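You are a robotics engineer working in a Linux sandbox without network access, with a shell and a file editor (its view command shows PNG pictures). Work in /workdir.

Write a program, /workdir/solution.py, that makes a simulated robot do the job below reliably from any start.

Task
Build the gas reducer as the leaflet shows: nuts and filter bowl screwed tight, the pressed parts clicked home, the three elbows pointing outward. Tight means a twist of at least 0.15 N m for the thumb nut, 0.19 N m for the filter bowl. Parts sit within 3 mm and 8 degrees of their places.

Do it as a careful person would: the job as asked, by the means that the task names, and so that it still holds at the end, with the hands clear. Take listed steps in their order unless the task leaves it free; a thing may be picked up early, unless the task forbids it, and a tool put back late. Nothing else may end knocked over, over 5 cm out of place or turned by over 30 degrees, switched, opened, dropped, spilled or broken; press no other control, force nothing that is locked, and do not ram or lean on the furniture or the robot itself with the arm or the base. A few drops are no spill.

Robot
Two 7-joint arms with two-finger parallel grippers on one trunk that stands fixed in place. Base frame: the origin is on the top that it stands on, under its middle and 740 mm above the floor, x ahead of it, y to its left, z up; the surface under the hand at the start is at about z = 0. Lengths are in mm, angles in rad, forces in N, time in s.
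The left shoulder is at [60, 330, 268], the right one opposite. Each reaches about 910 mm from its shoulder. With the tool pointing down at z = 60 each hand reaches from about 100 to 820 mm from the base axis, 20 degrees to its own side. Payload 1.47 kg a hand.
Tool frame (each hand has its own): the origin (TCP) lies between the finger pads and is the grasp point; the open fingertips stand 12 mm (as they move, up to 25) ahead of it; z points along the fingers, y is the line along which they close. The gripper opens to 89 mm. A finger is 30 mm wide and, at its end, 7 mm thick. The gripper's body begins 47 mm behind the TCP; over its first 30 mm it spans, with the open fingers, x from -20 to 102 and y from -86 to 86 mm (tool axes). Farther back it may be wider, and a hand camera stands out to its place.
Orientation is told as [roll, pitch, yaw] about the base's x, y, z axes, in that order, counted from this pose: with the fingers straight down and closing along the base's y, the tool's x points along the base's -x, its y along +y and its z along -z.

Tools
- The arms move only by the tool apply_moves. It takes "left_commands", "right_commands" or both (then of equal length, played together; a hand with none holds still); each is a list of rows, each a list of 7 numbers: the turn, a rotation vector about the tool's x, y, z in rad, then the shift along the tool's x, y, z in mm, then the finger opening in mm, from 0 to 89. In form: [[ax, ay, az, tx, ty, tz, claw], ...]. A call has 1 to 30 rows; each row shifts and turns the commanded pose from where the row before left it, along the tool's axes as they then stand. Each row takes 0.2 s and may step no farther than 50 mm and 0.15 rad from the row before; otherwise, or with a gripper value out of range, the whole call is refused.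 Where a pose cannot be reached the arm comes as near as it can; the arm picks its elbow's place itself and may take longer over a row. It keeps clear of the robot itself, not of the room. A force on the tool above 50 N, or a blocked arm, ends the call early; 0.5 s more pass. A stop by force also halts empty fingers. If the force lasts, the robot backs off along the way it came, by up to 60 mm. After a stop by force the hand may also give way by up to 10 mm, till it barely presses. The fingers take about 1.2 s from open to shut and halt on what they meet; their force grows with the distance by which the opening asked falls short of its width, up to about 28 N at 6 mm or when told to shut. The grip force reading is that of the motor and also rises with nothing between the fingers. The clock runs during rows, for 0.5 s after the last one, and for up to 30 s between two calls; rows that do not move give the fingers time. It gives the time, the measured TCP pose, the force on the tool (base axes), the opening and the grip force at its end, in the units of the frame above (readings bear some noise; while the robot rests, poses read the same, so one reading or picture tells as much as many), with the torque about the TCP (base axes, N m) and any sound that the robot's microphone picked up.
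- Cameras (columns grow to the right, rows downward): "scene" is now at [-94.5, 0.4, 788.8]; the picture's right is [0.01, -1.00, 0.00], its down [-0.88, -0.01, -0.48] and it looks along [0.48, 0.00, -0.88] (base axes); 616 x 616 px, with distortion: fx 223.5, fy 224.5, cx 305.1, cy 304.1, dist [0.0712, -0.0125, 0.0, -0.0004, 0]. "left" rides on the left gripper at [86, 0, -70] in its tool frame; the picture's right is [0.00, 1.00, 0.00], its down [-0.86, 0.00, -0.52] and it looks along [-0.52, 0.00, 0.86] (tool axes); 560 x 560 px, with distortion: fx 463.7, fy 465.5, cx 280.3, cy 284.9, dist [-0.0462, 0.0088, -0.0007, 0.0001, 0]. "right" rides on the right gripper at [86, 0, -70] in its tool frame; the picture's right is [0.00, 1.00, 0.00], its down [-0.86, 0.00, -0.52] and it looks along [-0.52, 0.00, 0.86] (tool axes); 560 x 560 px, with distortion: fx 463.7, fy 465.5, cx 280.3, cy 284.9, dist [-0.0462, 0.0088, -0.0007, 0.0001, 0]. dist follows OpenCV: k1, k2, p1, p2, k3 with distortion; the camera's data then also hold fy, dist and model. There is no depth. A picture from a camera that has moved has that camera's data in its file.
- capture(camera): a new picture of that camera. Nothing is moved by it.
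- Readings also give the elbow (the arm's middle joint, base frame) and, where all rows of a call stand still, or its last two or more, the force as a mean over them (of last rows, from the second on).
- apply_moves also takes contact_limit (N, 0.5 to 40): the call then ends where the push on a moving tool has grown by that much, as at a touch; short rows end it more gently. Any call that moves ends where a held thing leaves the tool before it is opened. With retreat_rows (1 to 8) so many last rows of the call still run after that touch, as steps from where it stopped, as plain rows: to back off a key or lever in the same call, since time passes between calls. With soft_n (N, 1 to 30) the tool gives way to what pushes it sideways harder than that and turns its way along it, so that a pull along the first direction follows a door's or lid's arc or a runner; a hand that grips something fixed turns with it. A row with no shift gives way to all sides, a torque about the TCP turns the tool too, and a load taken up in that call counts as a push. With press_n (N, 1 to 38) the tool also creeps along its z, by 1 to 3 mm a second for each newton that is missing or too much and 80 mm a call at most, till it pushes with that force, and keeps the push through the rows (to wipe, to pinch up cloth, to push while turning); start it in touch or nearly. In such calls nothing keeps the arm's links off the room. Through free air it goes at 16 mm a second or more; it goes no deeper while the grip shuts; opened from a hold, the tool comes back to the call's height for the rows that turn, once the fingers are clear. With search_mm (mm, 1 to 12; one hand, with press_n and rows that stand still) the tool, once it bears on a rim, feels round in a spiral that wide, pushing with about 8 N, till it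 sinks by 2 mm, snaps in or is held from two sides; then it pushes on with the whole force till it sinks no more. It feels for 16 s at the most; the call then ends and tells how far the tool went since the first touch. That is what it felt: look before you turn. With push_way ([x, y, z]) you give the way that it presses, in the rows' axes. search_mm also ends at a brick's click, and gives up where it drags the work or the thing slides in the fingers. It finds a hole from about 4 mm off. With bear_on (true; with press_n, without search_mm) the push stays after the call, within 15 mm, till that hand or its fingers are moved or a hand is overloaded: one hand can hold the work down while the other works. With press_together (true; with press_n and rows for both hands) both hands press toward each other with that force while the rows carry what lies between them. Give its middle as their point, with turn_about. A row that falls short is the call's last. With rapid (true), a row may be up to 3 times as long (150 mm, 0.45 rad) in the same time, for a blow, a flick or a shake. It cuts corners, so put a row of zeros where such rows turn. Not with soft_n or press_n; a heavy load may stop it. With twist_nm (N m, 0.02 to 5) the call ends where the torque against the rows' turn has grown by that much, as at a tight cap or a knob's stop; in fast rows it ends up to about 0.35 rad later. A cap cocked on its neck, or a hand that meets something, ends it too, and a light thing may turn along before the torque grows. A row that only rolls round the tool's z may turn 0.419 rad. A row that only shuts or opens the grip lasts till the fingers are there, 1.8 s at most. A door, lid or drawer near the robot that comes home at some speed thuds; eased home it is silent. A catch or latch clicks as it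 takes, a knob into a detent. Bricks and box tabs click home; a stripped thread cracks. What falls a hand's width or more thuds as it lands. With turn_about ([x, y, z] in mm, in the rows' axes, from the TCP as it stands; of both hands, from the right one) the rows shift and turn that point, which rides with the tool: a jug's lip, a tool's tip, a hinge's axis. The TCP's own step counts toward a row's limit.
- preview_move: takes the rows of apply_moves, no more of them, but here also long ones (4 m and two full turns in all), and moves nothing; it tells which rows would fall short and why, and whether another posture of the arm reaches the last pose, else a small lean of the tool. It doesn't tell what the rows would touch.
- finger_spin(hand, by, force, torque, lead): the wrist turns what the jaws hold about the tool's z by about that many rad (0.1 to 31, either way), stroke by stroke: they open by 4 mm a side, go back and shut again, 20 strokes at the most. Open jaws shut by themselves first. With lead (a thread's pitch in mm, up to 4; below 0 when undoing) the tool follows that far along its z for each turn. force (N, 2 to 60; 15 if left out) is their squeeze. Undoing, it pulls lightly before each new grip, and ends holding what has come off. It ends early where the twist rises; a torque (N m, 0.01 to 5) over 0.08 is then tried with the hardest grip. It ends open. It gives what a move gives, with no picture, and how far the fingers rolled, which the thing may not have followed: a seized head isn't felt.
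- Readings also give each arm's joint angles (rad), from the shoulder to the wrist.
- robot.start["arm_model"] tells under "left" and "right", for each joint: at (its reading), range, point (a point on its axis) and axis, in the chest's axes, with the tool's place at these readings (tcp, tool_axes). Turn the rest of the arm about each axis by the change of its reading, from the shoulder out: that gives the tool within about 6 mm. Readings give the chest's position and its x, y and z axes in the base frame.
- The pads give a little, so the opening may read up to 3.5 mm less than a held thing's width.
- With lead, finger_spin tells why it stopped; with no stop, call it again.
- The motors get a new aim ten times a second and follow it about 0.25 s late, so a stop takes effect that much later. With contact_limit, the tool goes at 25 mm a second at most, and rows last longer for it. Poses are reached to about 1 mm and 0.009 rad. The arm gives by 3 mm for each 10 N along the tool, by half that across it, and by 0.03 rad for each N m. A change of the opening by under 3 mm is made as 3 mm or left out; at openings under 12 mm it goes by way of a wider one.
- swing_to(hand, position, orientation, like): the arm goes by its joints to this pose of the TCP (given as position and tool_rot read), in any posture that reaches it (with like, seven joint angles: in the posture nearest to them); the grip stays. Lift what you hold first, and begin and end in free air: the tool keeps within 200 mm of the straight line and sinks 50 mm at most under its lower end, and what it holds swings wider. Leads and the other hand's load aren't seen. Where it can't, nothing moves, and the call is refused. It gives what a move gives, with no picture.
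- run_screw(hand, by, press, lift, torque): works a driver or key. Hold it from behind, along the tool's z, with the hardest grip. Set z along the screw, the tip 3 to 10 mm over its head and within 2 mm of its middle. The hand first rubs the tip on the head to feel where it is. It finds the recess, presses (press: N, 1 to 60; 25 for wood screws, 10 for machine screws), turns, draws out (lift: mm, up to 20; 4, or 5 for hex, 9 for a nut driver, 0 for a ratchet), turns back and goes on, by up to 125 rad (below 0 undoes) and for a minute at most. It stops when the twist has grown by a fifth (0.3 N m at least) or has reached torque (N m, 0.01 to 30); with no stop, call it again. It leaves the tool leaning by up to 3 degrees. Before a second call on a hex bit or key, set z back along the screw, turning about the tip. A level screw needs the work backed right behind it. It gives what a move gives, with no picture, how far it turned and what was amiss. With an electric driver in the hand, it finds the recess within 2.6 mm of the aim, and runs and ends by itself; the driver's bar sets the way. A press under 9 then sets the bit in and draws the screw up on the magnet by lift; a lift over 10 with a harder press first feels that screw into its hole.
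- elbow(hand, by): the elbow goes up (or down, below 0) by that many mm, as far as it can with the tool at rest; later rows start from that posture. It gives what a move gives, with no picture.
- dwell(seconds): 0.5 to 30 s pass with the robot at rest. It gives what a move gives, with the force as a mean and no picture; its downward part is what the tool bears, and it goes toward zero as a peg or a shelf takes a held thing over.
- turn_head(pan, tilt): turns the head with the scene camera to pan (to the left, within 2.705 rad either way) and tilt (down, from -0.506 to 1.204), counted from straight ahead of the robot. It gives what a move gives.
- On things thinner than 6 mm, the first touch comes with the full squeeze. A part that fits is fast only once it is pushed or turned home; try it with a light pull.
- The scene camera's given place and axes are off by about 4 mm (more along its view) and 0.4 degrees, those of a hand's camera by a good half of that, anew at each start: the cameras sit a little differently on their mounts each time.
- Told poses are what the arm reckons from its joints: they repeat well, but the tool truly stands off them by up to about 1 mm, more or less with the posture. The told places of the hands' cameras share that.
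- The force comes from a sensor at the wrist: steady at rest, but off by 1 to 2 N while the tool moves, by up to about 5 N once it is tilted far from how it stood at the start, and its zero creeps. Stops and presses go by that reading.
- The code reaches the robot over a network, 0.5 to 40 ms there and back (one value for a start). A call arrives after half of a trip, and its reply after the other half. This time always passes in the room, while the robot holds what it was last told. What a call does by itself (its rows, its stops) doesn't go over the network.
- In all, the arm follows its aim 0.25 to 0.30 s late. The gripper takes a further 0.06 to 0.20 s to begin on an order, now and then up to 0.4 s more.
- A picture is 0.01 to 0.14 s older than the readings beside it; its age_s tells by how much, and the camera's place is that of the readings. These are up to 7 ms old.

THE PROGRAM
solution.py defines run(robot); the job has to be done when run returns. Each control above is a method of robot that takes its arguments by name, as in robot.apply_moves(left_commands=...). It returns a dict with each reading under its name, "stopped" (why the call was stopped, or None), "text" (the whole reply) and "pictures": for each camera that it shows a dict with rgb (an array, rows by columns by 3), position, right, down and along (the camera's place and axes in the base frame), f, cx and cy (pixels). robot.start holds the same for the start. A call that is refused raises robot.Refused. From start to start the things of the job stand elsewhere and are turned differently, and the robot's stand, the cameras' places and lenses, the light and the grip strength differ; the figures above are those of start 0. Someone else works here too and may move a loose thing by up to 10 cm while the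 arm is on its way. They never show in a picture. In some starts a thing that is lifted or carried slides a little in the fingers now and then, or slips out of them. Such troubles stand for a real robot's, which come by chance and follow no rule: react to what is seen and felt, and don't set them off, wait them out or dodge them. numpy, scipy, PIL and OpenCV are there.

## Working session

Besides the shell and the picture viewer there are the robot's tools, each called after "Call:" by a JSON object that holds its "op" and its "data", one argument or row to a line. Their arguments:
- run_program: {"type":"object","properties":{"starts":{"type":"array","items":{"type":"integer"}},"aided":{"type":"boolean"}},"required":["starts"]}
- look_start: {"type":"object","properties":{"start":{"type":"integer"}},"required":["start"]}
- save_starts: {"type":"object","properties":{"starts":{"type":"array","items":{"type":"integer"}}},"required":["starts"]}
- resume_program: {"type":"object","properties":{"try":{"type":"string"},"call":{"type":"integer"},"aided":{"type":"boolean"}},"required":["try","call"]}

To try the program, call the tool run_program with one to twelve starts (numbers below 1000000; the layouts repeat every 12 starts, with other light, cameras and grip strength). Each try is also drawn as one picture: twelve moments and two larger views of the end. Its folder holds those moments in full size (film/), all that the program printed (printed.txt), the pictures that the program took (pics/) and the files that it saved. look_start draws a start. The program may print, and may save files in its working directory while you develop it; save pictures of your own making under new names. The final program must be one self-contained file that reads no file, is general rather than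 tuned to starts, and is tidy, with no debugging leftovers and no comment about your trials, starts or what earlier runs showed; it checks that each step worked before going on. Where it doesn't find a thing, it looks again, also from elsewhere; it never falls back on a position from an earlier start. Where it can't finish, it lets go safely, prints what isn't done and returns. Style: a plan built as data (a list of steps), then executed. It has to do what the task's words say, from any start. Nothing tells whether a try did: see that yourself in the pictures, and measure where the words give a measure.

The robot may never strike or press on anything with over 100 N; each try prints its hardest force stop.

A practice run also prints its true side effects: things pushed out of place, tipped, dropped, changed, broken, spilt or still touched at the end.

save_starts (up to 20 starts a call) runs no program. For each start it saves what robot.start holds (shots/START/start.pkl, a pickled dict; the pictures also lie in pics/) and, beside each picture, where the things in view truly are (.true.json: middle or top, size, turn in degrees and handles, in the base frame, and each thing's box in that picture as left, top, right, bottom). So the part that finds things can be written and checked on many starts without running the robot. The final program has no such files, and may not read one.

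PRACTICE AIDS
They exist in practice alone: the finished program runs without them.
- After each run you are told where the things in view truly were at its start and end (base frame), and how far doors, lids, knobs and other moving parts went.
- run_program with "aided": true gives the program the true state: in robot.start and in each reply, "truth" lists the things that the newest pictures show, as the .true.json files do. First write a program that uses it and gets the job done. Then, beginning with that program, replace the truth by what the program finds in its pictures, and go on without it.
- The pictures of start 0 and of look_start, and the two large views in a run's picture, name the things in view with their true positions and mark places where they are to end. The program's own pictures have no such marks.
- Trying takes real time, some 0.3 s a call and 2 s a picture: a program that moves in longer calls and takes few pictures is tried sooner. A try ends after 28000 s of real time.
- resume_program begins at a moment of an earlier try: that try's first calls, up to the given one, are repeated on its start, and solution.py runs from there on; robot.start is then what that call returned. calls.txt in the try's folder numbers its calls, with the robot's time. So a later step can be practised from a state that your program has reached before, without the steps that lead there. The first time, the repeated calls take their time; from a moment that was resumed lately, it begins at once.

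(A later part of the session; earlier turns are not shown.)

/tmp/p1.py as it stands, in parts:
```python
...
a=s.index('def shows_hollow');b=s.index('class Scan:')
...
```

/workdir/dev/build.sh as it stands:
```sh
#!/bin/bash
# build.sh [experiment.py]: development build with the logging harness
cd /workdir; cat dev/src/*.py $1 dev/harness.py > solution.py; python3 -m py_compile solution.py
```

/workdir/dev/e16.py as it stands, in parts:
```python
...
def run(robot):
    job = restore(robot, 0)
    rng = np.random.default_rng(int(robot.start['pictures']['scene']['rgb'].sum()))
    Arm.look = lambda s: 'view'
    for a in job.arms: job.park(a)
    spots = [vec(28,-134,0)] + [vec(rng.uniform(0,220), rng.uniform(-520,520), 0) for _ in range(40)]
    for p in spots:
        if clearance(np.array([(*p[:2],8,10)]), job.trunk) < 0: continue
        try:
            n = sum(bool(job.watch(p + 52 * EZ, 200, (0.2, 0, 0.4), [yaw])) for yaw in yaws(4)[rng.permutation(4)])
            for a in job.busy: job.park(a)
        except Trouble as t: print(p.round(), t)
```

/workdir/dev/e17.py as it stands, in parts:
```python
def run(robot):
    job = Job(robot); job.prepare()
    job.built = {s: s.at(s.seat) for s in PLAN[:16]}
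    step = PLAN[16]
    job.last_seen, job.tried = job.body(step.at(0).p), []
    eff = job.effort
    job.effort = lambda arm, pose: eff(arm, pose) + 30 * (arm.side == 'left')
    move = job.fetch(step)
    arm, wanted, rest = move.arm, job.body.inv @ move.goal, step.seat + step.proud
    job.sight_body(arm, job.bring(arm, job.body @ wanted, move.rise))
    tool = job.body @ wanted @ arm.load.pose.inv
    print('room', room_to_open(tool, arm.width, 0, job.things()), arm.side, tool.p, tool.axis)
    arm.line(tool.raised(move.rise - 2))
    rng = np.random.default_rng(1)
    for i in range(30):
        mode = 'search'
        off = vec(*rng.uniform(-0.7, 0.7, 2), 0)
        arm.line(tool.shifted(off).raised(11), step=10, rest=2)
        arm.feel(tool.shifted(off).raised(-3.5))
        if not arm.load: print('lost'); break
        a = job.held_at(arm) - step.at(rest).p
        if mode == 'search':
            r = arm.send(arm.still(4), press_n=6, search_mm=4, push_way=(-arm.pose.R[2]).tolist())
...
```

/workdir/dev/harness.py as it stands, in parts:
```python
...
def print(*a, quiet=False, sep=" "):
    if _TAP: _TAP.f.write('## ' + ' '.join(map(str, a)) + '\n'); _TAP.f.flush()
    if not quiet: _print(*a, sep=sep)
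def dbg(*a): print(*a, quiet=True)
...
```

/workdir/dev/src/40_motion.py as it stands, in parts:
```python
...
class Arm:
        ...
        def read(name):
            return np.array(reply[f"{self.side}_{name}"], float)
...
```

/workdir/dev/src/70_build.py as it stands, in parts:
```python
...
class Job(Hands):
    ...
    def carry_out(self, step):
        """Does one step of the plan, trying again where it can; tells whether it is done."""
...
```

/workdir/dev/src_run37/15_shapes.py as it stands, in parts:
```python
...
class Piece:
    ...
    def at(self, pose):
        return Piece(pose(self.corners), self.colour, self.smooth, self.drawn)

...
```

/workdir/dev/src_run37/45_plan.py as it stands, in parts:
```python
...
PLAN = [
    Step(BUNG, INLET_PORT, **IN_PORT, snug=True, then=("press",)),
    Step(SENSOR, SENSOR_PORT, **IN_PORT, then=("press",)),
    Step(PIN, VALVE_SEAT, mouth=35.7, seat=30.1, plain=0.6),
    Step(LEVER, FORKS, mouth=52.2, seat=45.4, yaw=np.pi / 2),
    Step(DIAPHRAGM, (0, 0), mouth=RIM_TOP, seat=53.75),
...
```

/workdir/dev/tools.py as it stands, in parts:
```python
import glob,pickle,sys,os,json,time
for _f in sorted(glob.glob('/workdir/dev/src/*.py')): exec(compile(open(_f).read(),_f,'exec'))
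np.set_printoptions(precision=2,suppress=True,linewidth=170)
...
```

Call:
{"op": "run_program", "data": {
  "starts": [94,70],
  "aided": true
}}

```text
start 94: the program crashed; ended at 216 s after 95 calls; force stops 0; side effects: red gas is still touched; picture: runs/040_start94/film.png
truly, at the start (base frame, mm): valve pin middle [294.0, 261.0, 7.0], turned -162.0 degrees; valve lever middle [236.0, 369.0, 4.0], turned -12.0 degrees; diaphragm middle [137.0, -4.0, 11.0], turned 91.0 degrees; main spring middle [467.0, -47.0, 15.0], turned 76.0 degrees; spring seat middle [397.0, 267.0, 7.0], turned 27.0 degrees; reducer cover middle [149.0, 137.0, 27.0], turned -139.0 degrees; filter element middle [369.0, 130.0, 13.0], turned 31.0 degrees; ring magnet middle [349.0, 244.0, 5.0], turned -78.0 degrees; thumb nut middle [197.0, -120.0, 7.0], turned 34.0 degrees; thumb nut middle [442.0, -248.0, 7.0], turned 167.0 degrees; thumb nut middle [420.0, -313.0, 7.0], turned -122.0 degrees; thumb nut middle [146.0, -194.0, 7.0], turned -107.0 degrees; adjuster cap middle [234.0, -465.0, 7.0], turned 46.0 degrees; filter bowl middle [533.0, 179.0, 19.0], turned 126.0 degrees; water elbow middle [206.0, -400.0, 9.0], turned -173.0 degrees; water elbow middle [356.0, -537.0, 9.0], turned -90.0 degrees
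truly, at the end (base frame, mm): valve lever middle [236.0, 369.0, 4.0], turned -12.0 degrees; diaphragm middle [137.0, -4.0, 11.0], turned 91.0 degrees; main spring middle [467.0, -47.0, 15.0], turned 76.0 degrees; spring seat middle [397.0, 267.0, 7.0], turned 27.0 degrees; reducer cover middle [149.0, 137.0, 27.0], turned -139.0 degrees; filter element middle [369.0, 130.0, 13.0], turned 31.0 degrees; ring magnet middle [349.0, 244.0, 5.0], turned -78.0 degrees; thumb nut middle [197.0, -120.0, 7.0], turned 34.0 degrees; thumb nut middle [420.0, -313.0, 7.0], turned -122.0 degrees; thumb nut middle [146.0, -194.0, 7.0], turned -107.0 degrees; filter bowl middle [533.0, 179.0, 19.0], turned 126.0 degrees; gas elbow middle [447.0, -256.0, 20.0], turned -167.0 degrees; temperature sensor middle [483.0, -232.0, 8.0], turned 1.0 degrees; inlet bung middle [479.0, -403.0, 9.0], turned 139.0 degrees; parts plate middle [279.0, -309.0, 7.0], turned -89.0 degrees; leaflet middle [631.0, -102.0, 133.0], turned -92.0 degrees
real 233s, in calls 168s, pictures 23
Traceback (most recent call last):
  File "solution.py", line 2558, in run
    try: _inner(_TAP)
         ~~~~~~^^^^^^
  File "solution.py", line 2479, in run
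    move = job.fetch(step)
  File "solution.py", line 2316, in fetch
    self.set_down(move.arm, move.goal)
    ~~~~~~~~~~~~~^^^^^^^^^^^^^^^^^^^^^
  File "solution.py", line 2040, in set_down
    raise Trouble("something is in the way on the table")
<run_path>.Trouble: something is in the way on the table

start 70: the program ran to its end; ended at 631 s after 272 calls; force stops 0; side effects: none; picture: runs/040_start70/film.png
truly, at the start (base frame, mm): valve pin middle [294.0, 261.0, 7.0], turned -162.0 degrees; valve lever middle [236.0, 369.0, 4.0], turned -12.0 degrees; diaphragm middle [137.0, -4.0, 11.0], turned 91.0 degrees; main spring middle [467.0, -47.0, 15.0], turned 76.0 degrees; spring seat middle [397.0, 267.0, 7.0], turned 27.0 degrees; reducer cover middle [149.0, 137.0, 27.0], turned -139.0 degrees; filter element middle [369.0, 130.0, 13.0], turned 31.0 degrees; ring magnet middle [349.0, 244.0, 5.0], turned -78.0 degrees; thumb nut middle [197.0, -120.0, 7.0], turned 34.0 degrees; thumb nut middle [442.0, -248.0, 7.0], turned 167.0 degrees; thumb nut middle [420.0, -313.0, 7.0], turned -122.0 degrees; thumb nut middle [146.0, -194.0, 7.0], turned -107.0 degrees; adjuster cap middle [234.0, -465.0, 7.0], turned 46.0 degrees; filter bowl middle [533.0, 179.0, 19.0], turned 126.0 degrees; water elbow middle [206.0, -400.0, 9.0], turned -173.0 degrees; water elbow middle [356.0, -537.0, 9.0], turned -90.0 degrees
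truly, at the end (base frame, mm): valve pin middle [294.0, 261.0, 7.0], turned -162.0 degrees; valve lever middle [236.0, 369.0, 4.0], turned -12.0 degrees; diaphragm middle [137.0, -4.0, 11.0], turned 91.0 degrees; main spring middle [467.0, -47.0, 15.0], turned 76.0 degrees; spring seat middle [397.0, 267.0, 7.0], turned 27.0 degrees; reducer cover middle [149.0, 137.0, 27.0], turned -139.0 degrees; filter element middle [369.0, 130.0, 13.0], turned 31.0 degrees; ring magnet middle [349.0, 244.0, 5.0], turned -78.0 degrees; thumb nut middle [197.0, -120.0, 7.0], turned 34.0 degrees; thumb nut middle [420.0, -313.0, 7.0], turned -122.0 degrees; thumb nut middle [146.0, -194.0, 7.0], turned -107.0 degrees; adjuster cap middle [234.0, -465.0, 7.0], turned 46.0 degrees; filter bowl middle [533.0, 179.0, 19.0], turned 126.0 degrees; water elbow middle [206.0, -400.0, 9.0], turned -173.0 degrees; water elbow middle [356.0, -537.0, 9.0], turned -90.0 degrees; gas elbow middle [237.0, -165.0, 8.0], turned 100.0 degrees
room 5 left [256.7  -64.83  66.98] [ 0.19  0.53 -0.83]
real 759s, in calls 702s, pictures 25
```

```bash
cd /workdir; python3 - <<'E'
s=open('dev/e17.py').read()
s=s.replace("    eff = job.effort\n    job.effort = lambda arm, pose: eff(arm, pose) + 30 * (arm.side == 'left')\n","")
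s=s.replace("    job.built = {s: s.at(s.seat) for s in PLAN[:16]}\n","    for s in PLAN[:16]: job.carry_out(s)\n").replace('range(30)','range(40)')
open('dev/e17.py','w').write(s)
E
dev/build.sh dev/e17.py
```

```text
(no output)
```

Call:
{"op": "run_program", "data": {
  "starts": [94,82],
  "aided": true
}}

```text
start 94: the program ran to its end; ended at 2874 s after 1028 calls; force stops 0; side effects: none; picture: runs/041_start94/film.png
truly, at the start (base frame, mm): valve pin middle [294.0, 261.0, 7.0], turned -162.0 degrees; valve lever middle [236.0, 369.0, 4.0], turned -12.0 degrees; diaphragm middle [137.0, -4.0, 11.0], turned 91.0 degrees; main spring middle [467.0, -47.0, 15.0], turned 76.0 degrees; spring seat middle [397.0, 267.0, 7.0], turned 27.0 degrees; reducer cover middle [149.0, 137.0, 27.0], turned -139.0 degrees; filter element middle [369.0, 130.0, 13.0], turned 31.0 degrees; ring magnet middle [349.0, 244.0, 5.0], turned -78.0 degrees; thumb nut middle [197.0, -120.0, 7.0], turned 34.0 degrees; thumb nut middle [442.0, -248.0, 7.0], turned 167.0 degrees; thumb nut middle [420.0, -313.0, 7.0], turned -122.0 degrees; thumb nut middle [146.0, -194.0, 7.0], turned -107.0 degrees; adjuster cap middle [234.0, -465.0, 7.0], turned 46.0 degrees; filter bowl middle [533.0, 179.0, 19.0], turned 126.0 degrees; water elbow middle [206.0, -400.0, 9.0], turned -173.0 degrees; water elbow middle [356.0, -537.0, 9.0], turned -90.0 degrees
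truly, at the end (base frame, mm): reducer cover middle [345.0, -50.0, 86.0], turned -90.0 degrees; thumb nut middle [384.0, -11.0, 73.0], turned 28.0 degrees; thumb nut middle [306.0, -11.0, 73.0], turned 160.0 degrees; thumb nut middle [384.0, -89.0, 73.0], turned -170.0 degrees; thumb nut middle [306.0, -89.0, 73.0], turned -111.0 degrees; adjuster cap middle [345.0, -50.0, 111.0], turned 46.0 degrees; filter bowl middle [345.0, 38.0, 57.0], turned -13.0 degrees; water elbow middle [206.0, -400.0, 9.0], turned -173.0 degrees; water elbow middle [356.0, -537.0, 9.0], turned -90.0 degrees; gas elbow middle [268.0, -41.0, 50.0], turned -150.0 degrees; temperature sensor middle [417.0, -67.0, 50.0], turned -75.0 degrees; parts plate middle [279.0, -309.0, 7.0], turned -89.0 degrees; leaflet middle [631.0, -102.0, 133.0], turned -92.0 degrees
valve lever: the valve lever is no longer where it was
spring seat: the spring seat slipped out of the fingers
room 4.035445375235687 left [261.12 -62.19  68.17] [ 0.11  0.52 -0.85]
real 3076s, in calls 2929s, pictures 152

start 82: the program ran to its end; ended at 2532 s after 972 calls; force stops 0; side effects: none; picture: runs/041_start82/film.png
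truly, at the start (base frame, mm): valve pin middle [294.0, 261.0, 7.0], turned -162.0 degrees; valve lever middle [236.0, 369.0, 4.0], turned -12.0 degrees; diaphragm middle [137.0, -4.0, 11.0], turned 91.0 degrees; main spring middle [467.0, -47.0, 15.0], turned 76.0 degrees; spring seat middle [397.0, 267.0, 7.0], turned 27.0 degrees; reducer cover middle [149.0, 137.0, 27.0], turned -139.0 degrees; filter element middle [369.0, 130.0, 13.0], turned 31.0 degrees; ring magnet middle [349.0, 244.0, 5.0], turned -78.0 degrees; thumb nut middle [197.0, -120.0, 7.0], turned 34.0 degrees; thumb nut middle [442.0, -248.0, 7.0], turned 167.0 degrees; thumb nut middle [420.0, -313.0, 7.0], turned -122.0 degrees; thumb nut middle [146.0, -194.0, 7.0], turned -107.0 degrees; adjuster cap middle [234.0, -465.0, 7.0], turned 46.0 degrees; filter bowl middle [533.0, 179.0, 19.0], turned 126.0 degrees; water elbow middle [206.0, -400.0, 9.0], turned -173.0 degrees; water elbow middle [356.0, -537.0, 9.0], turned -90.0 degrees
truly, at the end (base frame, mm): reducer cover middle [346.0, -49.0, 86.0], turned -90.0 degrees; thumb nut middle [384.0, -11.0, 73.0], turned 28.0 degrees; thumb nut middle [306.0, -11.0, 73.0], turned 158.0 degrees; thumb nut middle [384.0, -89.0, 73.0], turned -155.0 degrees; thumb nut middle [306.0, -89.0, 73.0], turned -107.0 degrees; adjuster cap middle [346.0, -49.0, 111.0], turned 46.0 degrees; filter bowl middle [345.0, 38.0, 57.0], turned -17.0 degrees; water elbow middle [206.0, -400.0, 9.0], turned -173.0 degrees; water elbow middle [356.0, -537.0, 9.0], turned -90.0 degrees; gas elbow middle [264.0, -46.0, 50.0], turned -114.0 degrees; temperature sensor middle [417.0, -67.0, 50.0], turned -74.0 degrees; inlet bung middle [417.0, -31.0, 44.0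], turned 64.0 degrees; parts plate middle [279.0, -309.0, 7.0], turned -89.0 degrees; leaflet middle [631.0, -102.0, 133.0], turned -92.0 degrees
diaphragm: the diaphragm is no longer where it was
room 5 left [257.18 -64.54  67.54] [ 0.2   0.56 -0.8 ]
real 2681s, in calls 2531s, pictures 146
```

```bash
cd /workdir; grep -H "search_mm" runs/0[234]*/log.txt | grep -E " (39\.[0-9]|40\.[0-9]) [0-9.]+ q" | sed -E 's/^runs\/([0-9]+_start[0-9]+)\/log.txt:[0-9]+ t[0-9.]+ apply_moves \{.(left|right).*-> (\S+) (\S+) (\S+) (\S+) (\S+) (\S+) (q\S+).*/\1 \2 \3 \4 \9/' | awk '!s[$1 $2 substr($3,1,3)]++' | awk -F'q' '{split($2,a,","); if (a[4]>=2.6) print}'
```

```text
023_start24 right [254.1,7.9,65.2] [-0.024,-0.64,0.136] q[-0.3,-0.6,1.7,2.8,0.1,0.2,-1.8]
023_start30 right [252.8,7.3,64.6] [0.0,-0.63,0.16] q[0.5,0.0,0.8,2.7,-1.4,0.6,-0.9]
028_start37 left [257.5,185.3,64.4] [0.002,-0.619,1.243] q[0.5,-0.1,0.5,2.7,-0.5,1.0,-0.5]
028_start41 right [304.4,8.7,65.3] [0.028,-0.62,-0.019] q[0.5,0.1,0.6,2.6,-1.3,0.6,-0.9]
028_start45 right [253.4,91.1,62.5] [0.002,-0.773,0.895] q[-0.9,-0.6,2.1,2.7,-0.2,-0.7,-2.3]
030_start52 left [257.7,186.7,65.6] [-0.009,-0.599,1.244] q[0.6,-0.1,0.4,2.8,-0.5,1.0,-0.5]
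030_start56 left [258.0,186.5,65.2] [-0.004,-0.608,1.25] q[0.8,-0.1,0.2,2.7,-0.5,1.0,-0.5]
031_start0 right [348.3,-95.6,59.7] [0.014,0.997,-2.911] q[0.5,-0.0,0.4,2.9,-2.2,0.8,2.9]
031_start1 left [260.5,187.7,65.2] [-0.028,-0.59,1.45] q[0.5,-0.1,0.4,2.7,-0.4,1.0,-0.4]
034_start72 left [251.1,3.5,63.0] [0.014,-0.758,-0.651] q[0.9,-0.1,0.2,2.8,-2.2,0.4,-0.5]
034_start72 right [304.1,-90.5,64.8] [-0.007,-0.641,0.005] q[1.0,-0.2,-0.1,2.8,-1.5,0.5,-0.8]
034_start73 left [257.5,185.4,65.3] [0.004,-0.637,1.25] q[0.6,-0.1,0.4,2.7,-0.5,1.0,-0.5]
034_start80 left [257.0,186.9,63.1] [-0.014,-0.684,1.286] q[1.1,-0.0,-0.0,2.7,-0.6,1.1,-0.4]
037_start84 right [252.9,-0.6,65.9] [0.009,-0.606,0.546] q[0.6,-0.1,0.4,2.7,-1.9,0.2,-0.9]
037_start85 left [257.2,188.0,66.2] [-0.011,-0.609,1.241] q[0.5,-0.2,0.5,2.8,-0.5,1.0,-0.5]
037_start88 left [256.4,185.9,65.3] [-0.019,-0.621,1.204] q[0.4,-0.2,0.6,2.8,-0.5,1.0,-0.5]
037_start92 left [256.7,187.7,65.1] [-0.023,-0.616,1.232] q[0.8,-0.1,0.2,2.8,-0.6,1.0,-0.5]
037_start94 right [261.4,-70.0,69.5] [-0.017,-0.485,1.567] q[0.1,-0.3,0.8,2.9,1.5,0.5,1.2]
```

```bash
cd /workdir; cat dev/src/00_head.py dev/src/10_geometry.py dev/src/15_shapes.py dev/src/20_view.py
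```

```text
"""Builds the gas reducer as its leaflet shows."""

import copy
import itertools
from contextlib import suppress
from dataclasses import dataclass, field, replace
from functools import cached_property, lru_cache, partial

import cv2
import numpy as np
from scipy import ndimage
from scipy.spatial import ConvexHull, cKDTree
from scipy.spatial.transform import Rotation

# ---------------------------------------------------------------- geometry

EX, EY, EZ = np.eye(3)
DOWN = np.diag([-1.0, 1.0, -1.0])


def first(entry):
    return entry[0]


def vec(*values):
    return np.array(values, float)


def norm(v):
    return float(np.linalg.norm(v))


def unit(v):
    return v / np.maximum(np.linalg.norm(v, axis=-1, keepdims=True), 1e-12)


def wrap(angle, period=2 * np.pi):
    return (angle + period / 2) % period - period / 2


def turn(rotvec):
    return cv2.Rodrigues(np.asarray(rotvec, float))[0]


def rotvec(R):
    return Rotation.from_matrix(R).as_rotvec()


def angle_between(a, b):
    return float(np.arccos(np.clip(unit(a) @ unit(b), -1, 1)))


def heading(v):
    return float(np.arctan2(v[1], v[0]))


def toward(angle):
    return vec(np.cos(angle), np.sin(angle), 0)


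def yaws(count):
    return np.arange(count) * 2 * np.pi / count


def swing(a, b):
    """The shortest turn that takes direction a to direction b."""
    return turn(unit(np.cross(a, b)) * angle_between(a, b))


def attitude(yaw, tilt=0.0):
    """Tool axes; a positive tilt raises the camera's side of the hand."""
    return turn(EZ * yaw) @ turn(EY * tilt) @ DOWN


class Pose:
    def __init__(self, p=(0, 0, 0), R=None):
        self.p = np.array(p, float)
        self.R = np.eye(3) if R is None else np.array(R, float)

    def __call__(self, points):
        return np.asarray(points, float) @ self.R.T + self.p

    def __matmul__(self, other):
        return Pose(self(other.p), self.R @ other.R)

    @property
    def inv(self):
        return Pose(-self.R.T @ self.p, self.R.T)

    @property
    def axis(self):
        return self.R[:, 2]

    @property
    def yaw(self):
        return heading(self.R[:, 1]) - np.pi / 2

    def shifted(self, by):
        return Pose(self.p + by, self.R)

    def raised(self, by):
        return self.shifted(EZ * by)

    def turned(self, by, about):
        Q = turn(by)
        return Pose(about + Q @ (self.p - about), Q @ self.R)


def flat_pose(x, y, z=0.0, yaw=0.0):
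    return Pose((x, y, z), turn(EZ * yaw))


# ---------------------------------------------------------------- shapes

@dataclass
class Piece:
    """A skin of quadrilaterals: corners[i, j] is corner j of ring i, rings counted from the underside."""
    corners: np.ndarray
    colour: str
    smooth: bool = True
    drawn: bool = True

    def at(self, pose):
        return Piece(pose(self.corners), self.colour, self.smooth, self.drawn)

    @cached_property
    def dots(self):
        """The corners, and further points along the long edges."""
        here = self.corners.reshape(-1, 3)
        return np.vstack([here] + [spread(here, np.roll(self.corners, 1, k).reshape(-1, 3), 15)[0] for k in (0, 1)])


def lathe(colour, profile, x=0.0, y=0.0, sides=None, drawn=True):
    """A turned piece from (radius, height) pairs that run out along the underside, up, and in along the top."""
    r, z = np.array(profile, float).T
    count = sides or (24 if r.max() < 14 else 48)
    a = np.arange(count) * 2 * np.pi / count
    r = r * (1 if sides else 1 + 3.3 / count ** 2)
    corners = np.stack([np.outer(r, np.cos(a)) + x, np.outer(r, np.sin(a)) + y, np.outer(z, np.ones(count))], -1)
    return Piece(corners, colour, not sides, drawn)


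def rod(colour, radius, z0, z1, x=0.0, y=0.0, bevel=0.0, **options):
    edge = [(radius, z1 - bevel), (radius - bevel, z1)] if bevel else [(radius, z1)]
    return lathe(colour, [(0, z0), (radius, z0), *edge, (0, z1)], x, y, **options)


def tube(colour, inner, outer, z0, z1, x=0.0, y=0.0):
    half = (z0 + z1) / 2
    return lathe(colour, [(inner, half), (inner, z0), (outer, z0), (outer, z1), (inner, z1), (inner, half)], x, y)


def coil(colour, inner, outer, height):
    """A tube whose ends are rounded like wire."""
    wire = (outer - inner) / 2
    end = [(outer - wire - wire * np.cos(a), wire - wire * np.sin(a)) for a in yaws(12)[:7]]
    return lathe(colour, [(inner, height / 2), *end, *((r, height - z) for r, z in end[::-1]), (inner, height / 2)])


def brick(colour, x0, x1, y0, y1, z0, z1, drawn=True):
    (x0, x1), (y0, y1) = sorted((x0, x1)), sorted((y0, y1))
    ring = np.array([(x0, y0), (x1, y0), (x1, y1), (x0, y1)], float)
    middle = np.tile(ring.mean(0), (4, 1))
    rings = [np.c_[xy, np.full(4, z)] for xy, z in ((middle, z0), (ring, z0), (ring, z1), (middle, z1))]
    return Piece(np.array(rings), colour, False, drawn)


def wedge(colour, toe, heel, half_width, z0, z1):
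    """A piece that rises along x from its toe to its upright heel."""
    piece = brick(colour, toe, heel, -half_width, half_width, z0, z1)
    piece.corners[2:, :, 0] = heel - (heel - piece.corners[2:, :, 0]) * 0.005
    return piece


def spread(starts, ends, spacing):
    """Evenly spaced points on line segments, with the segment and the length that each stands for."""
    lengths = np.linalg.norm(ends - starts, axis=1)
    counts = np.where(lengths > 0.05, np.maximum(1, np.round(lengths / spacing)), 0).astype(int)
    owner = np.repeat(np.arange(len(starts)), counts)
    share = (np.arange(counts.sum()) - np.repeat(np.cumsum(counts) - counts, counts) + 0.5) / counts[owner]
    return starts[owner] + (ends - starts)[owner] * share[:, None], owner, (lengths / np.maximum(counts, 1))[owner]


class Shape:
    def __init__(self, *pieces, spacing=1.6):
        self.pieces, self.spacing = pieces, spacing
        quads, normals, colours, edges = [], [], [], []
        for piece in pieces:
            here, beside = piece.corners, np.roll(piece.corners, -1, 1)
            quad = np.stack([here[:-1], beside[:-1], beside[1:], here[1:]], 2)
            normal = unit(np.cross(quad[:, :, 2] - quad[:, :, 0], quad[:, :, 3] - quad[:, :, 1]))
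            quads.append(quad.reshape(-1, 4, 3))
            normals.append(normal.reshape(-1, 3))
            colours += [piece.colour] * len(quads[-1])
            rings = (here[1:-1], beside[1:-1], normal[:-1], normal[1:], True)
            seams = (here[:-1], here[1:], np.roll(normal, 1, 1), normal, not piece.smooth)
            for *arrays, creased in (rings, seams) if piece.drawn else ():
                a, b, left, right = (array.reshape(-1, 3) for array in arrays)
                points, i, lengths = spread(a, b, spacing)
                sharp = creased & ((left * right).sum(1) < 0.8)
                edges.append((points, unit(b - a)[i], left[i], right[i], sharp[i], lengths))
        self.quads, self.normals = np.vstack(quads), np.vstack(normals)
        self.palette, self.colours = np.unique(colours, return_inverse=True)
        self.points, self.ways, self.left, self.right, self.sharp, self.lengths = map(np.concatenate, zip(*edges))
        self.corners = np.unique(self.quads.reshape(-1, 3).round(2), axis=0)
        self.middle = (self.corners.min(0) + self.corners.max(0)) / 2
        self.half = self.corners.max(0) - self.middle
        self.radius = float(np.linalg.norm(self.corners - self.middle, axis=1).max())

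    @cached_property
    def patches(self):
        """Points spread over the surface, with their normals, colours and areas."""
        a, b, c, d = self.quads.transpose(1, 0, 2)
        low, high = (a + b) / 2, (c + d) / 2
        middles, strip, heights = spread(low, high, self.spacing)
        share = np.linalg.norm(middles - low[strip], axis=1) / np.linalg.norm(high - low, axis=1)[strip]
        starts, ends = (u[strip] + (v - u)[strip] * share[:, None] for u, v in ((a, d), (b, c)))
        points, row, widths = spread(starts, ends, self.spacing)
        return points, self.normals[strip[row]], self.colours[strip[row]], widths * heights[row]

    def thinned(self, spacing):
        points = np.r_[self.corners, self.points, self.patches[0]]
        return points[np.unique((points / spacing).round(), axis=0, return_index=True)[1]]

    @cached_property
    def balls(self):
        points = self.thinned(5)
        return np.c_[points, np.zeros(len(points))]

    @cached_property
    def tree(self):
        return cKDTree(self.thinned(1.5))

    @cached_property
    def skin(self):
        return cKDTree(self.patches[0])

    def gaps(self, points):
        """How far each point lies from the surface; less than 0 for those that are plainly under it."""
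        gaps, nearest = self.skin.query(points)
        depths = ((self.patches[0][nearest] - points) * self.patches[1][nearest]).sum(1)
        return np.where(depths > np.maximum(1.5, 0.6 * gaps), -gaps, gaps)

    @cached_property
    def weight_centre(self):
        points, _, _, areas = self.patches
        return np.average(points, 0, areas)

    def resting(self, R, xy, floor=0.0):
        """The pose, turned by R, that has the middle over xy and the lowest point on the floor."""
        return Pose((*(xy[:2] - (R @ self.middle)[:2]), floor - (self.corners @ R[2]).min()), R)

    def hides(self, eye, points):
        """Which points lie behind this shape as seen from the eye, all in the shape's own frame."""
        hidden = np.zeros(len(points), bool)
        sight = points - eye
        reach = np.linalg.norm(sight, axis=1)
        sight = sight / reach[:, None]
        near = np.flatnonzero(np.linalg.norm(np.cross(sight, self.middle - eye), axis=1) < self.radius)
        offsets = ((self.quads[:, 0] - eye) * self.normals).sum(1)
        facing = offsets < 0
        corners, normals, offsets = unit(self.quads[facing] - eye), self.normals[facing], offsets[facing]
        centres = unit(corners.sum(1))
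        i, j = np.nonzero(sight[near] @ centres.T >= np.einsum("qck,qk->qc", corners, centres).min(1))
        i = near[i]
        walls = np.cross(corners, np.roll(corners, -1, 1))
        inside = (np.einsum("nck,nk->nc", walls[j], sight[i]) <= 1e-12).all(1)
        slope = np.minimum((normals[j] * sight[i]).sum(1), -1e-9)
        hidden[i[inside & (offsets[j] / slope < reach[i] - 0.7)]] = True
        return hidden


@lru_cache(maxsize=64)
def finger_shape(opening, margin=0.0):
    tip, half, m = tip_reach(opening), opening / 2, margin
    return Shape(*(brick("black", -wide - m, wide + m, side * (half + inner - m), side * (half + outer + m),
                         tip - back, tip - front + m)
                   for side in (-1, 1)
                   for wide, inner, outer, front, back in ((15, 0, 6.5, 0, 41), (8, 6, 12.5, 10, 41),
                                                           (16, 0, 19, 39, 75), (8, 12, 48, 44, 85))))


# ---------------------------------------------------------------- pictures

LENS_PLACE = vec(86, 0, -70)
LENS_WAY = unit(vec(-0.52, 0, 0.86))
LENS_TILT = angle_between(LENS_WAY, EZ)
TONES = np.array([(1 / 3, 1 / 3, 1 / 3), (1.5, -1.5, 0), (0.5, 0.5, -1)], np.float32)  # lightness, red, yellow

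# Each colour runs from shade to glare through these tints (see View.tints).
COLOURS = {
    "wood": [(-1.1, 0.02, 0.03), (0, 0, 0), (0.25, -0.02, -0.03)],
    "brass": [(-1.9, 0.25, 0.6), (-1, 0.22, 0.85), (-0.6, 0.07, 0.48), (0.2, 0.05, 0.44), (0.45, -0.13, 0.2),
              (0.55, -0.16, -0.2)],
    "bronze": [(-1.6, 0.04, 0.25), (-0.8, 0.04, 0.31), (-0.2, 0.03, 0.27)],
    "yellow": [(-0.5, 0.1, 1.2), (0, 0.06, 1.1), (0.1, 0.05, 0.8), (0.3, 0, 0.5)],
    "green": [(-1.2, -0.45, 0.1), (-0.4, -0.66, 0.12), (0, -0.4, -0.08)],
    "red": [(-1.3, 0.6, -0.15), (-0.7, 0.8, -0.12), (-0.6, 0.6, -0.18), (-0.2, 0.4, -0.2)],
    "orange": [(-1.3, 0.5, 0.5), (-0.8, 0.33, 0.2), (0.1, 0.3, 0.18), (0.4, 0.08, 0.06), (0.5, -0.14, -0.14)],
    "blue": [(-1.7, -0.35, -0.5), (-0.7, -0.52, -0.65), (-0.6, -0.36, -0.48), (-0.1, -0.3, -0.42)],
    "grey": [(-0.9, -0.14, -0.23), (0.55, -0.17, -0.26)],
    "steel": [(-1.1, 0.02, 0.03), (0, 0, 0), (0.55, -0.17, -0.26), (-0.9, -0.14, -0.23)],  # may mirror the wood
    "black": [(-2.1, -0.1, -0.17), (-0.7, -0.15, -0.27)],
    "slate": [(-1.4, -0.16, -0.26), (-0.3, -0.19, -0.3)],
    "white": [(-0.2, -0.13, -0.19), (0.5, -0.14, -0.22)],
}
TINT_SPREAD, TINT_LEAST, TINT_MOST = vec(0.36, 0.06, 0.09), vec(-2.6, -1, -0.9), vec(1, 1.2, 1.7)


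def tint_cells(tints):
    cells = (np.clip(tints, TINT_LEAST, TINT_MOST) - TINT_LEAST) * (3 / TINT_SPREAD)
    return tuple(np.moveaxis(cells.round().astype(np.int16), -1, 0))


@lru_cache(maxsize=None)
def likeness_table(colour):
    line = np.array(COLOURS[colour], float)
    elsewhere = np.ones(np.add(tint_cells(TINT_MOST), 1), bool)
    elsewhere[tint_cells(spread(line[:-1], line[1:], 0.01)[0])] = False
    return np.exp(-(ndimage.distance_transform_edt(elsewhere) / 5) ** 3).astype(np.float32)


def viewpoint(target, distance, yaw, tilt=LENS_TILT):
    """The tool pose from which the hand's camera has the target in the middle of its picture."""
    R = attitude(yaw, tilt)
    return Pose(target - R @ (LENS_PLACE + LENS_WAY * distance), R)


@dataclass
class Mount:
    """How a camera truly sits, in the frame in which it is told to sit, and how it shows the table's wood."""
    error: Pose = field(default_factory=Pose)
    wood: tuple = (5.0, 0.16, 0.28)


class View:
    def __init__(self, picture, mount, tool=None, opening=None):
        self.rgb = np.ascontiguousarray(picture["rgb"], np.uint8)
        u, _, v = np.linalg.svd(np.array([picture[name] for name in ("right", "down", "along")], float).T)
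        self.told = Pose(picture["position"], u @ v)
        self.focal = vec(picture["f"], picture.get("fy", picture["f"]))
        self.centre = vec(picture["cx"], picture["cy"])
        self.dist = np.array(picture.get("dist", np.zeros(5)), float)
        self.size = vec(*self.rgb.shape[1::-1])
        self.mount, self.tool, self.opening = mount, tool, opening

    @property
    def pose(self):
        return self.told @ self.mount.error

    def within(self, frame):
        """The same picture, with its camera placed in another frame."""
        view = copy.copy(self)
        view.told, view.tool = frame.inv @ self.told, frame.inv @ self.tool
        return view

    def pixels(self, local):
        depth = np.maximum(local[..., 2], 1.0)
        x, y = np.clip(local[..., 0] / depth, -1.6, 1.6), np.clip(local[..., 1] / depth, -1.6, 1.6)
        k1, k2, p1, p2, k3 = self.dist
        r = x * x + y * y
        gain = 1 + r * (k1 + r * (k2 + r * k3))
        bent = (x * gain + 2 * p1 * x * y + p2 * (r + 2 * x * x), y * gain + p1 * (r + 2 * y * y) + 2 * p2 * x * y)
        return np.stack(bent, -1) * self.focal + self.centre

    def project(self, points):
        return self.pixels(self.pose.inv(points))

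    def rays(self, pixels):
        ideal = (np.asarray(pixels, float).reshape(-1, 1, 2) - self.centre) / self.focal
        flat = cv2.undistortPoints(ideal, np.eye(3), self.dist)[:, 0]
        return unit(np.c_[flat, np.ones(len(flat))]) @ self.pose.R.T

    def on_level(self, pixels, height=0.0):
        rays, eye = self.rays(pixels), self.pose.p
        return eye + rays * ((height - eye[2]) / np.minimum(rays[:, 2:], -1e-3))

    @cached_property
    def soft(self):
        return cv2.GaussianBlur(self.rgb.astype(np.float32), (0, 0), 0.6)

    @cached_property
    def tints(self):
        """Lightness, red over green and green over blue: logarithms, counted from those of the table's wood."""
        red, green, blue = np.log(cv2.GaussianBlur(self.soft, (0, 0), 0.6) + 8).transpose(2, 0, 1)
        tints = np.dstack([green, red - green, green - blue])
        wooden = (np.abs(tints - (5.0, 0.16, 0.28)) < (0.7, 0.1, 0.1)).all(2)
        if wooden.mean() > 0.08:
            self.mount.wood = np.median(tints[wooden], axis=0)
        return tint_cells(tints - self.mount.wood)

    def likeness(self, colour):
        return likeness_table(colour)[self.tints]

    def covered(self, pieces, margin):
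        """A mask of the pixels within the margin of any of the (piece, pose) pairs."""
        mask = np.zeros(self.rgb.shape[:2], np.uint8)
        for piece, pose in pieces:
            local = (self.pose.inv @ pose)(piece.dots)
            local = local[(np.abs(local[:, :2]) < 1.6 * local[:, 2:]).all(1)]
            if len(local) > 2:
                cv2.fillConvexPoly(mask, cv2.convexHull(self.pixels(local).round().astype(np.int32)), 1)
        return cv2.dilate(mask, np.ones((2 * margin + 1,) * 2)) > 0

    @property
    def fingers(self):
        return [(finger_shape(round(self.opening * 2) / 2, 0.9), self.tool)] if self.tool else []

    def sample(self, image, pixels):
        if not pixels.size:
            return np.zeros(pixels.shape[:-1] + image.shape[2:])
        flat = pixels.reshape(-1, pixels.shape[-2], 2).astype(np.float32)
        values = cv2.remap(image, flat, None, cv2.INTER_LINEAR, borderMode=cv2.BORDER_REPLICATE)
        return values.reshape(pixels.shape[:-1] + image.shape[2:])

    def sees(self, points, things=()):
        """Which points are in the picture and hidden neither by the fingers nor by the (shape, pose) pairs."""
        pixels = self.project(points)
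        seen = ((pixels > 3) & (pixels < self.size - 4)).all(1) & (self.pose.inv(points)[:, 2] > 20)
        for shape, pose in [*things, *self.fingers]:
            back = pose.inv
            seen[seen] = ~shape.hides(back(self.pose.p), back(points[seen]))
        return seen

    def contour(self, shape, pose, others=()):
        """The indices of the shape's edge points that show as an outline or a crease."""
        sight = unit(pose.inv(self.pose.p) - shape.points)
        left, right = (sight * shape.left).sum(1) > 0, (sight * shape.right).sum(1) > 0
        picks = np.flatnonzero((left != right) | (shape.sharp & left))
        return picks[self.sees(pose(shape.points[picks]), [(shape, pose), *others])]

    def edge_profiles(self, points, ways, reach):
        """The strength of the picture's edges across each projected edge point, in steps of half a pixel."""
        pixels = self.project(points)
        along = self.project(points + ways * 0.1) - pixels
        scale = np.linalg.norm(along, axis=1) * 10
        along = unit(along)
        across = along[:, ::-1] * (-1, 1)
        offsets = np.arange(-round(reach * 2) - 2, round(reach * 2) + 3) / 2
        lines = pixels[:, None] + across[:, None] * offsets[:, None]
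        rgb = sum(self.sample(self.soft, lines + along[:, None] * s) for s in (-1.3, 0, 1.3)) / 3
        level = ndimage.uniform_filter1d(rgb, 15, axis=1, mode="nearest")[:, 1:-1] + 18
        change = ((rgb[:, 2:] - rgb[:, :-2]) / level) @ TONES.T
        return pixels, across, scale, offsets[1:-1], np.linalg.norm(change, axis=2)

    def match(self, shape, pose, picks, reach):
        """Pairs the picked edge points with the likeliest edge of the picture within reach."""
        points = shape.points[picks]
        pixels, across, scale, offsets, strength = self.edge_profiles(pose(points), shape.ways[picks] @ pose.R.T, reach)
        before, here, after = strength[:, :-2], strength[:, 1:-1], strength[:, 2:]
        liking = np.sqrt(here) * ((here >= before) & (here > after)) * np.exp(-(offsets[1:-1] / reach) ** 2)
        rows, best = np.arange(len(points)), liking.argmax(1)
        a, b, c = before[rows, best], here[rows, best], after[rows, best]
        shift = offsets[1:-1][best] + np.clip(0.25 * (a - c) / np.minimum(a - 2 * b + c, -1e-9), -0.25, 0.25)
        trust = np.clip((b - 0.015) / 0.06, 0, 1) * (liking[rows, best] > 0)
        return Matches(self, points, pixels + across * shift[:, None], across, trust, shape.lengths[picks] * scale)


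@dataclass
class Matches:
    view: View
    points: np.ndarray
    pixels: np.ndarray
    across: np.ndarray
    trust: np.ndarray
    lengths: np.ndarray

    def misses(self, pose, error):
        local = ((self.view.pose @ error).inv @ pose)(self.points)
        return ((self.view.pixels(local) - self.pixels) * self.across).sum(1)


@dataclass
class Fit:
    pose: Pose
    score: float
    shown: float


def best_fit(fits):
    return max(fits, key=lambda found: found.score)


def fit(shape, pose, views, freedom, reaches=(8, 5, 3, 2), others=(), axes=None, pivot=None, mount=None):
    """Lays the shape's edges on those of the pictures.

    freedom is how far the pose is expected to be off: three shifts along the axes and three turns about the pivot.
    With mount, that camera's place on the hand is corrected as well. The score is the share of edges found.
    """
    axes = np.eye(3) if axes is None else axes
    pivot = shape.middle if pivot is None else pivot
    sigma = np.r_[freedom, (3, 3, 3, 0.005, 0.005, 0.005) if mount else np.zeros(6)]
    free = np.flatnonzero(sigma)
    total = np.zeros(len(free))

    def moved(step):
        d = np.zeros(12)
        d[free] = step * sigma[free]
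        there = pose.turned(axes @ d[3:6], pose(pivot)).shifted(axes @ d[:3])
        return there, Pose(d[6:9], turn(d[9:]))

    def misses(step):
        return np.concatenate([m.misses(*moved(step)) for m in matches])

    for reach in reaches:
        picks = [view.contour(shape, pose, others) for view in views]
        if sum(map(len, picks)) < 6:
            return Fit(pose, 0.0, 0.0)
        for _ in range(2):
            matches = [view.match(shape, pose, pick, reach) for view, pick in zip(views, picks)]
            trust, lengths = (np.concatenate([getattr(m, name) for m in matches]) for name in ("trust", "lengths"))
            step = np.zeros(len(free))
            left = miss = misses(step)
            if not len(free):
                break
            J = np.stack([misses(row * 1e-3) - miss for row in np.eye(len(free))], 1) / 1e-3
            for _ in range(4):
                weight = 0.1 * trust * lengths / (1 + (left / (0.3 * reach)) ** 2) ** 2
                step = -np.linalg.solve((J.T * weight) @ J + np.eye(len(free)), (J.T * weight) @ miss + total)
                left = miss + J @ step
            total += step
            pose, error = moved(step)
            if mount:
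                mount.error = mount.error @ error
    return Fit(pose, float((trust * lengths * np.exp(-(left / 1.4) ** 2)).sum() / lengths.sum()), float(lengths.sum()))
```

```bash
cd /workdir; cat > dev/final.py <<'E'
"""Writes the clean program to the given path (default /tmp/final.py) and lints it."""
import glob,re,sys,ast,collections
parts=[]
for f in sorted(glob.glob('/workdir/dev/src/*.py')):
    parts.append('\n'.join(l for l in open(f).read().split('\n') if 'dbg(' not in l).strip('\n'))
s='\n\n\n'.join(parts)+'\n'
out=sys.argv[1] if len(sys.argv)>1 else '/tmp/final.py'
open(out,'w').write(s)
tree=ast.parse(s)
for i,l in enumerate(s.split('\n'),1):
    if len(l)>120: print('long',len(l),l)
    if l!=l.rstrip(): print('trailing',i)
words=collections.Counter(re.findall(r'[A-Za-z_]\w*',re.sub(r'"""[\s\S]*?"""|#.*','',s)))
for n in ast.walk(tree):
    names=[]
    if isinstance(n,(ast.FunctionDef,ast.ClassDef)): names=[n.name]
    elif isinstance(n,ast.Name) and isinstance(n.ctx,ast.Store): names=[n.id]
    elif isinstance(n,ast.Attribute) and isinstance(n.ctx,ast.Store): names=[n.attr]
    elif isinstance(n,ast.alias): names=[(n.asname or n.name)]
    for k in names:
        if words[k]<2 and k!='run': print('unused',k)
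    if isinstance(n,ast.FunctionDef):
        st={x.id for x in ast.walk(n) if isinstance(x,ast.Name) and isinstance(x.ctx,ast.Store)}|{a.arg for a in n.args.args}
        ld={x.id for x in ast.walk(n) if isinstance(x,ast.Name) and isinstance(x.ctx,ast.Load)}
        for k in st-ld-{'_','self'}: print('unused local',n.name,k)
print(len(s.split('\n')),'lines')
E
python3 dev/final.py
```

```text
long 121         return abs(rest[2, 2]) < 0.3 and abs(rest[2, 0]) < (0.5 if self.folds else 2) if self.lies else rest[2, 2] > 0.99
long 121         """Like gain, but also for the fixtures' own colours: grey over blue, blue if rippled, black if it stands out."""
long 121         gains = sum(self.view.sample(gain(name), pixels) * (colours[shown] == k) for k, name in enumerate(shape.palette))
long 122                 hits += [(worth * (1 if usual else 0.88), kind, pose, usual) for worth, pose in found[:1] + other_way[:1]]
long 122             x, y = np.clip((there[:, None] + stamp[once] * cell).round(), 0, view.size - 1).astype(int).transpose(2, 0, 1)
long 123         self.clicks += any(sound in reply["text"].partition("heard:")[2].partition("\n")[0] for sound in ("snap", "click"))
long 121         return (max(0, 290 - radius, radius - 540) / 100) ** 2 + (roll / 2.4) ** 4 + sum(arm.chain.crowding([pose])) / 15
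long 122         parts = (self.hunt(kind, self.fixtures[stand](2 * stand.half * EZ), stand.radius + 10, least) for stand in stands)
long 124             old = part.kind is not kind and any(other.kind is part.kind and other.overlaps(part) for other in self.laid_out)
long 121             starts = [(arm, self.effort(arm, grasp.tool), self.staleness(arm, grasp.tool) + 0.6 * (arm not in self.busy))
long 123                 price = sweep.price + self.effort(arm, tools[0]) + self.effort(arm, tools[-1]) + self.staleness(arm, hover)
long 122                                     price + sweep.price + crosswise - count - 4 * np.sqrt([gap, gaps[-1]]).sum(), bearing)
long 123         upright = [flat_pose(*step.place, height, yaw) for height in np.arange(step.seat, step.seat + step.proud + 6, 2.5)]
unused __call__
unused __matmul__
unused local parts count
unused local insert reply
2447 lines
```

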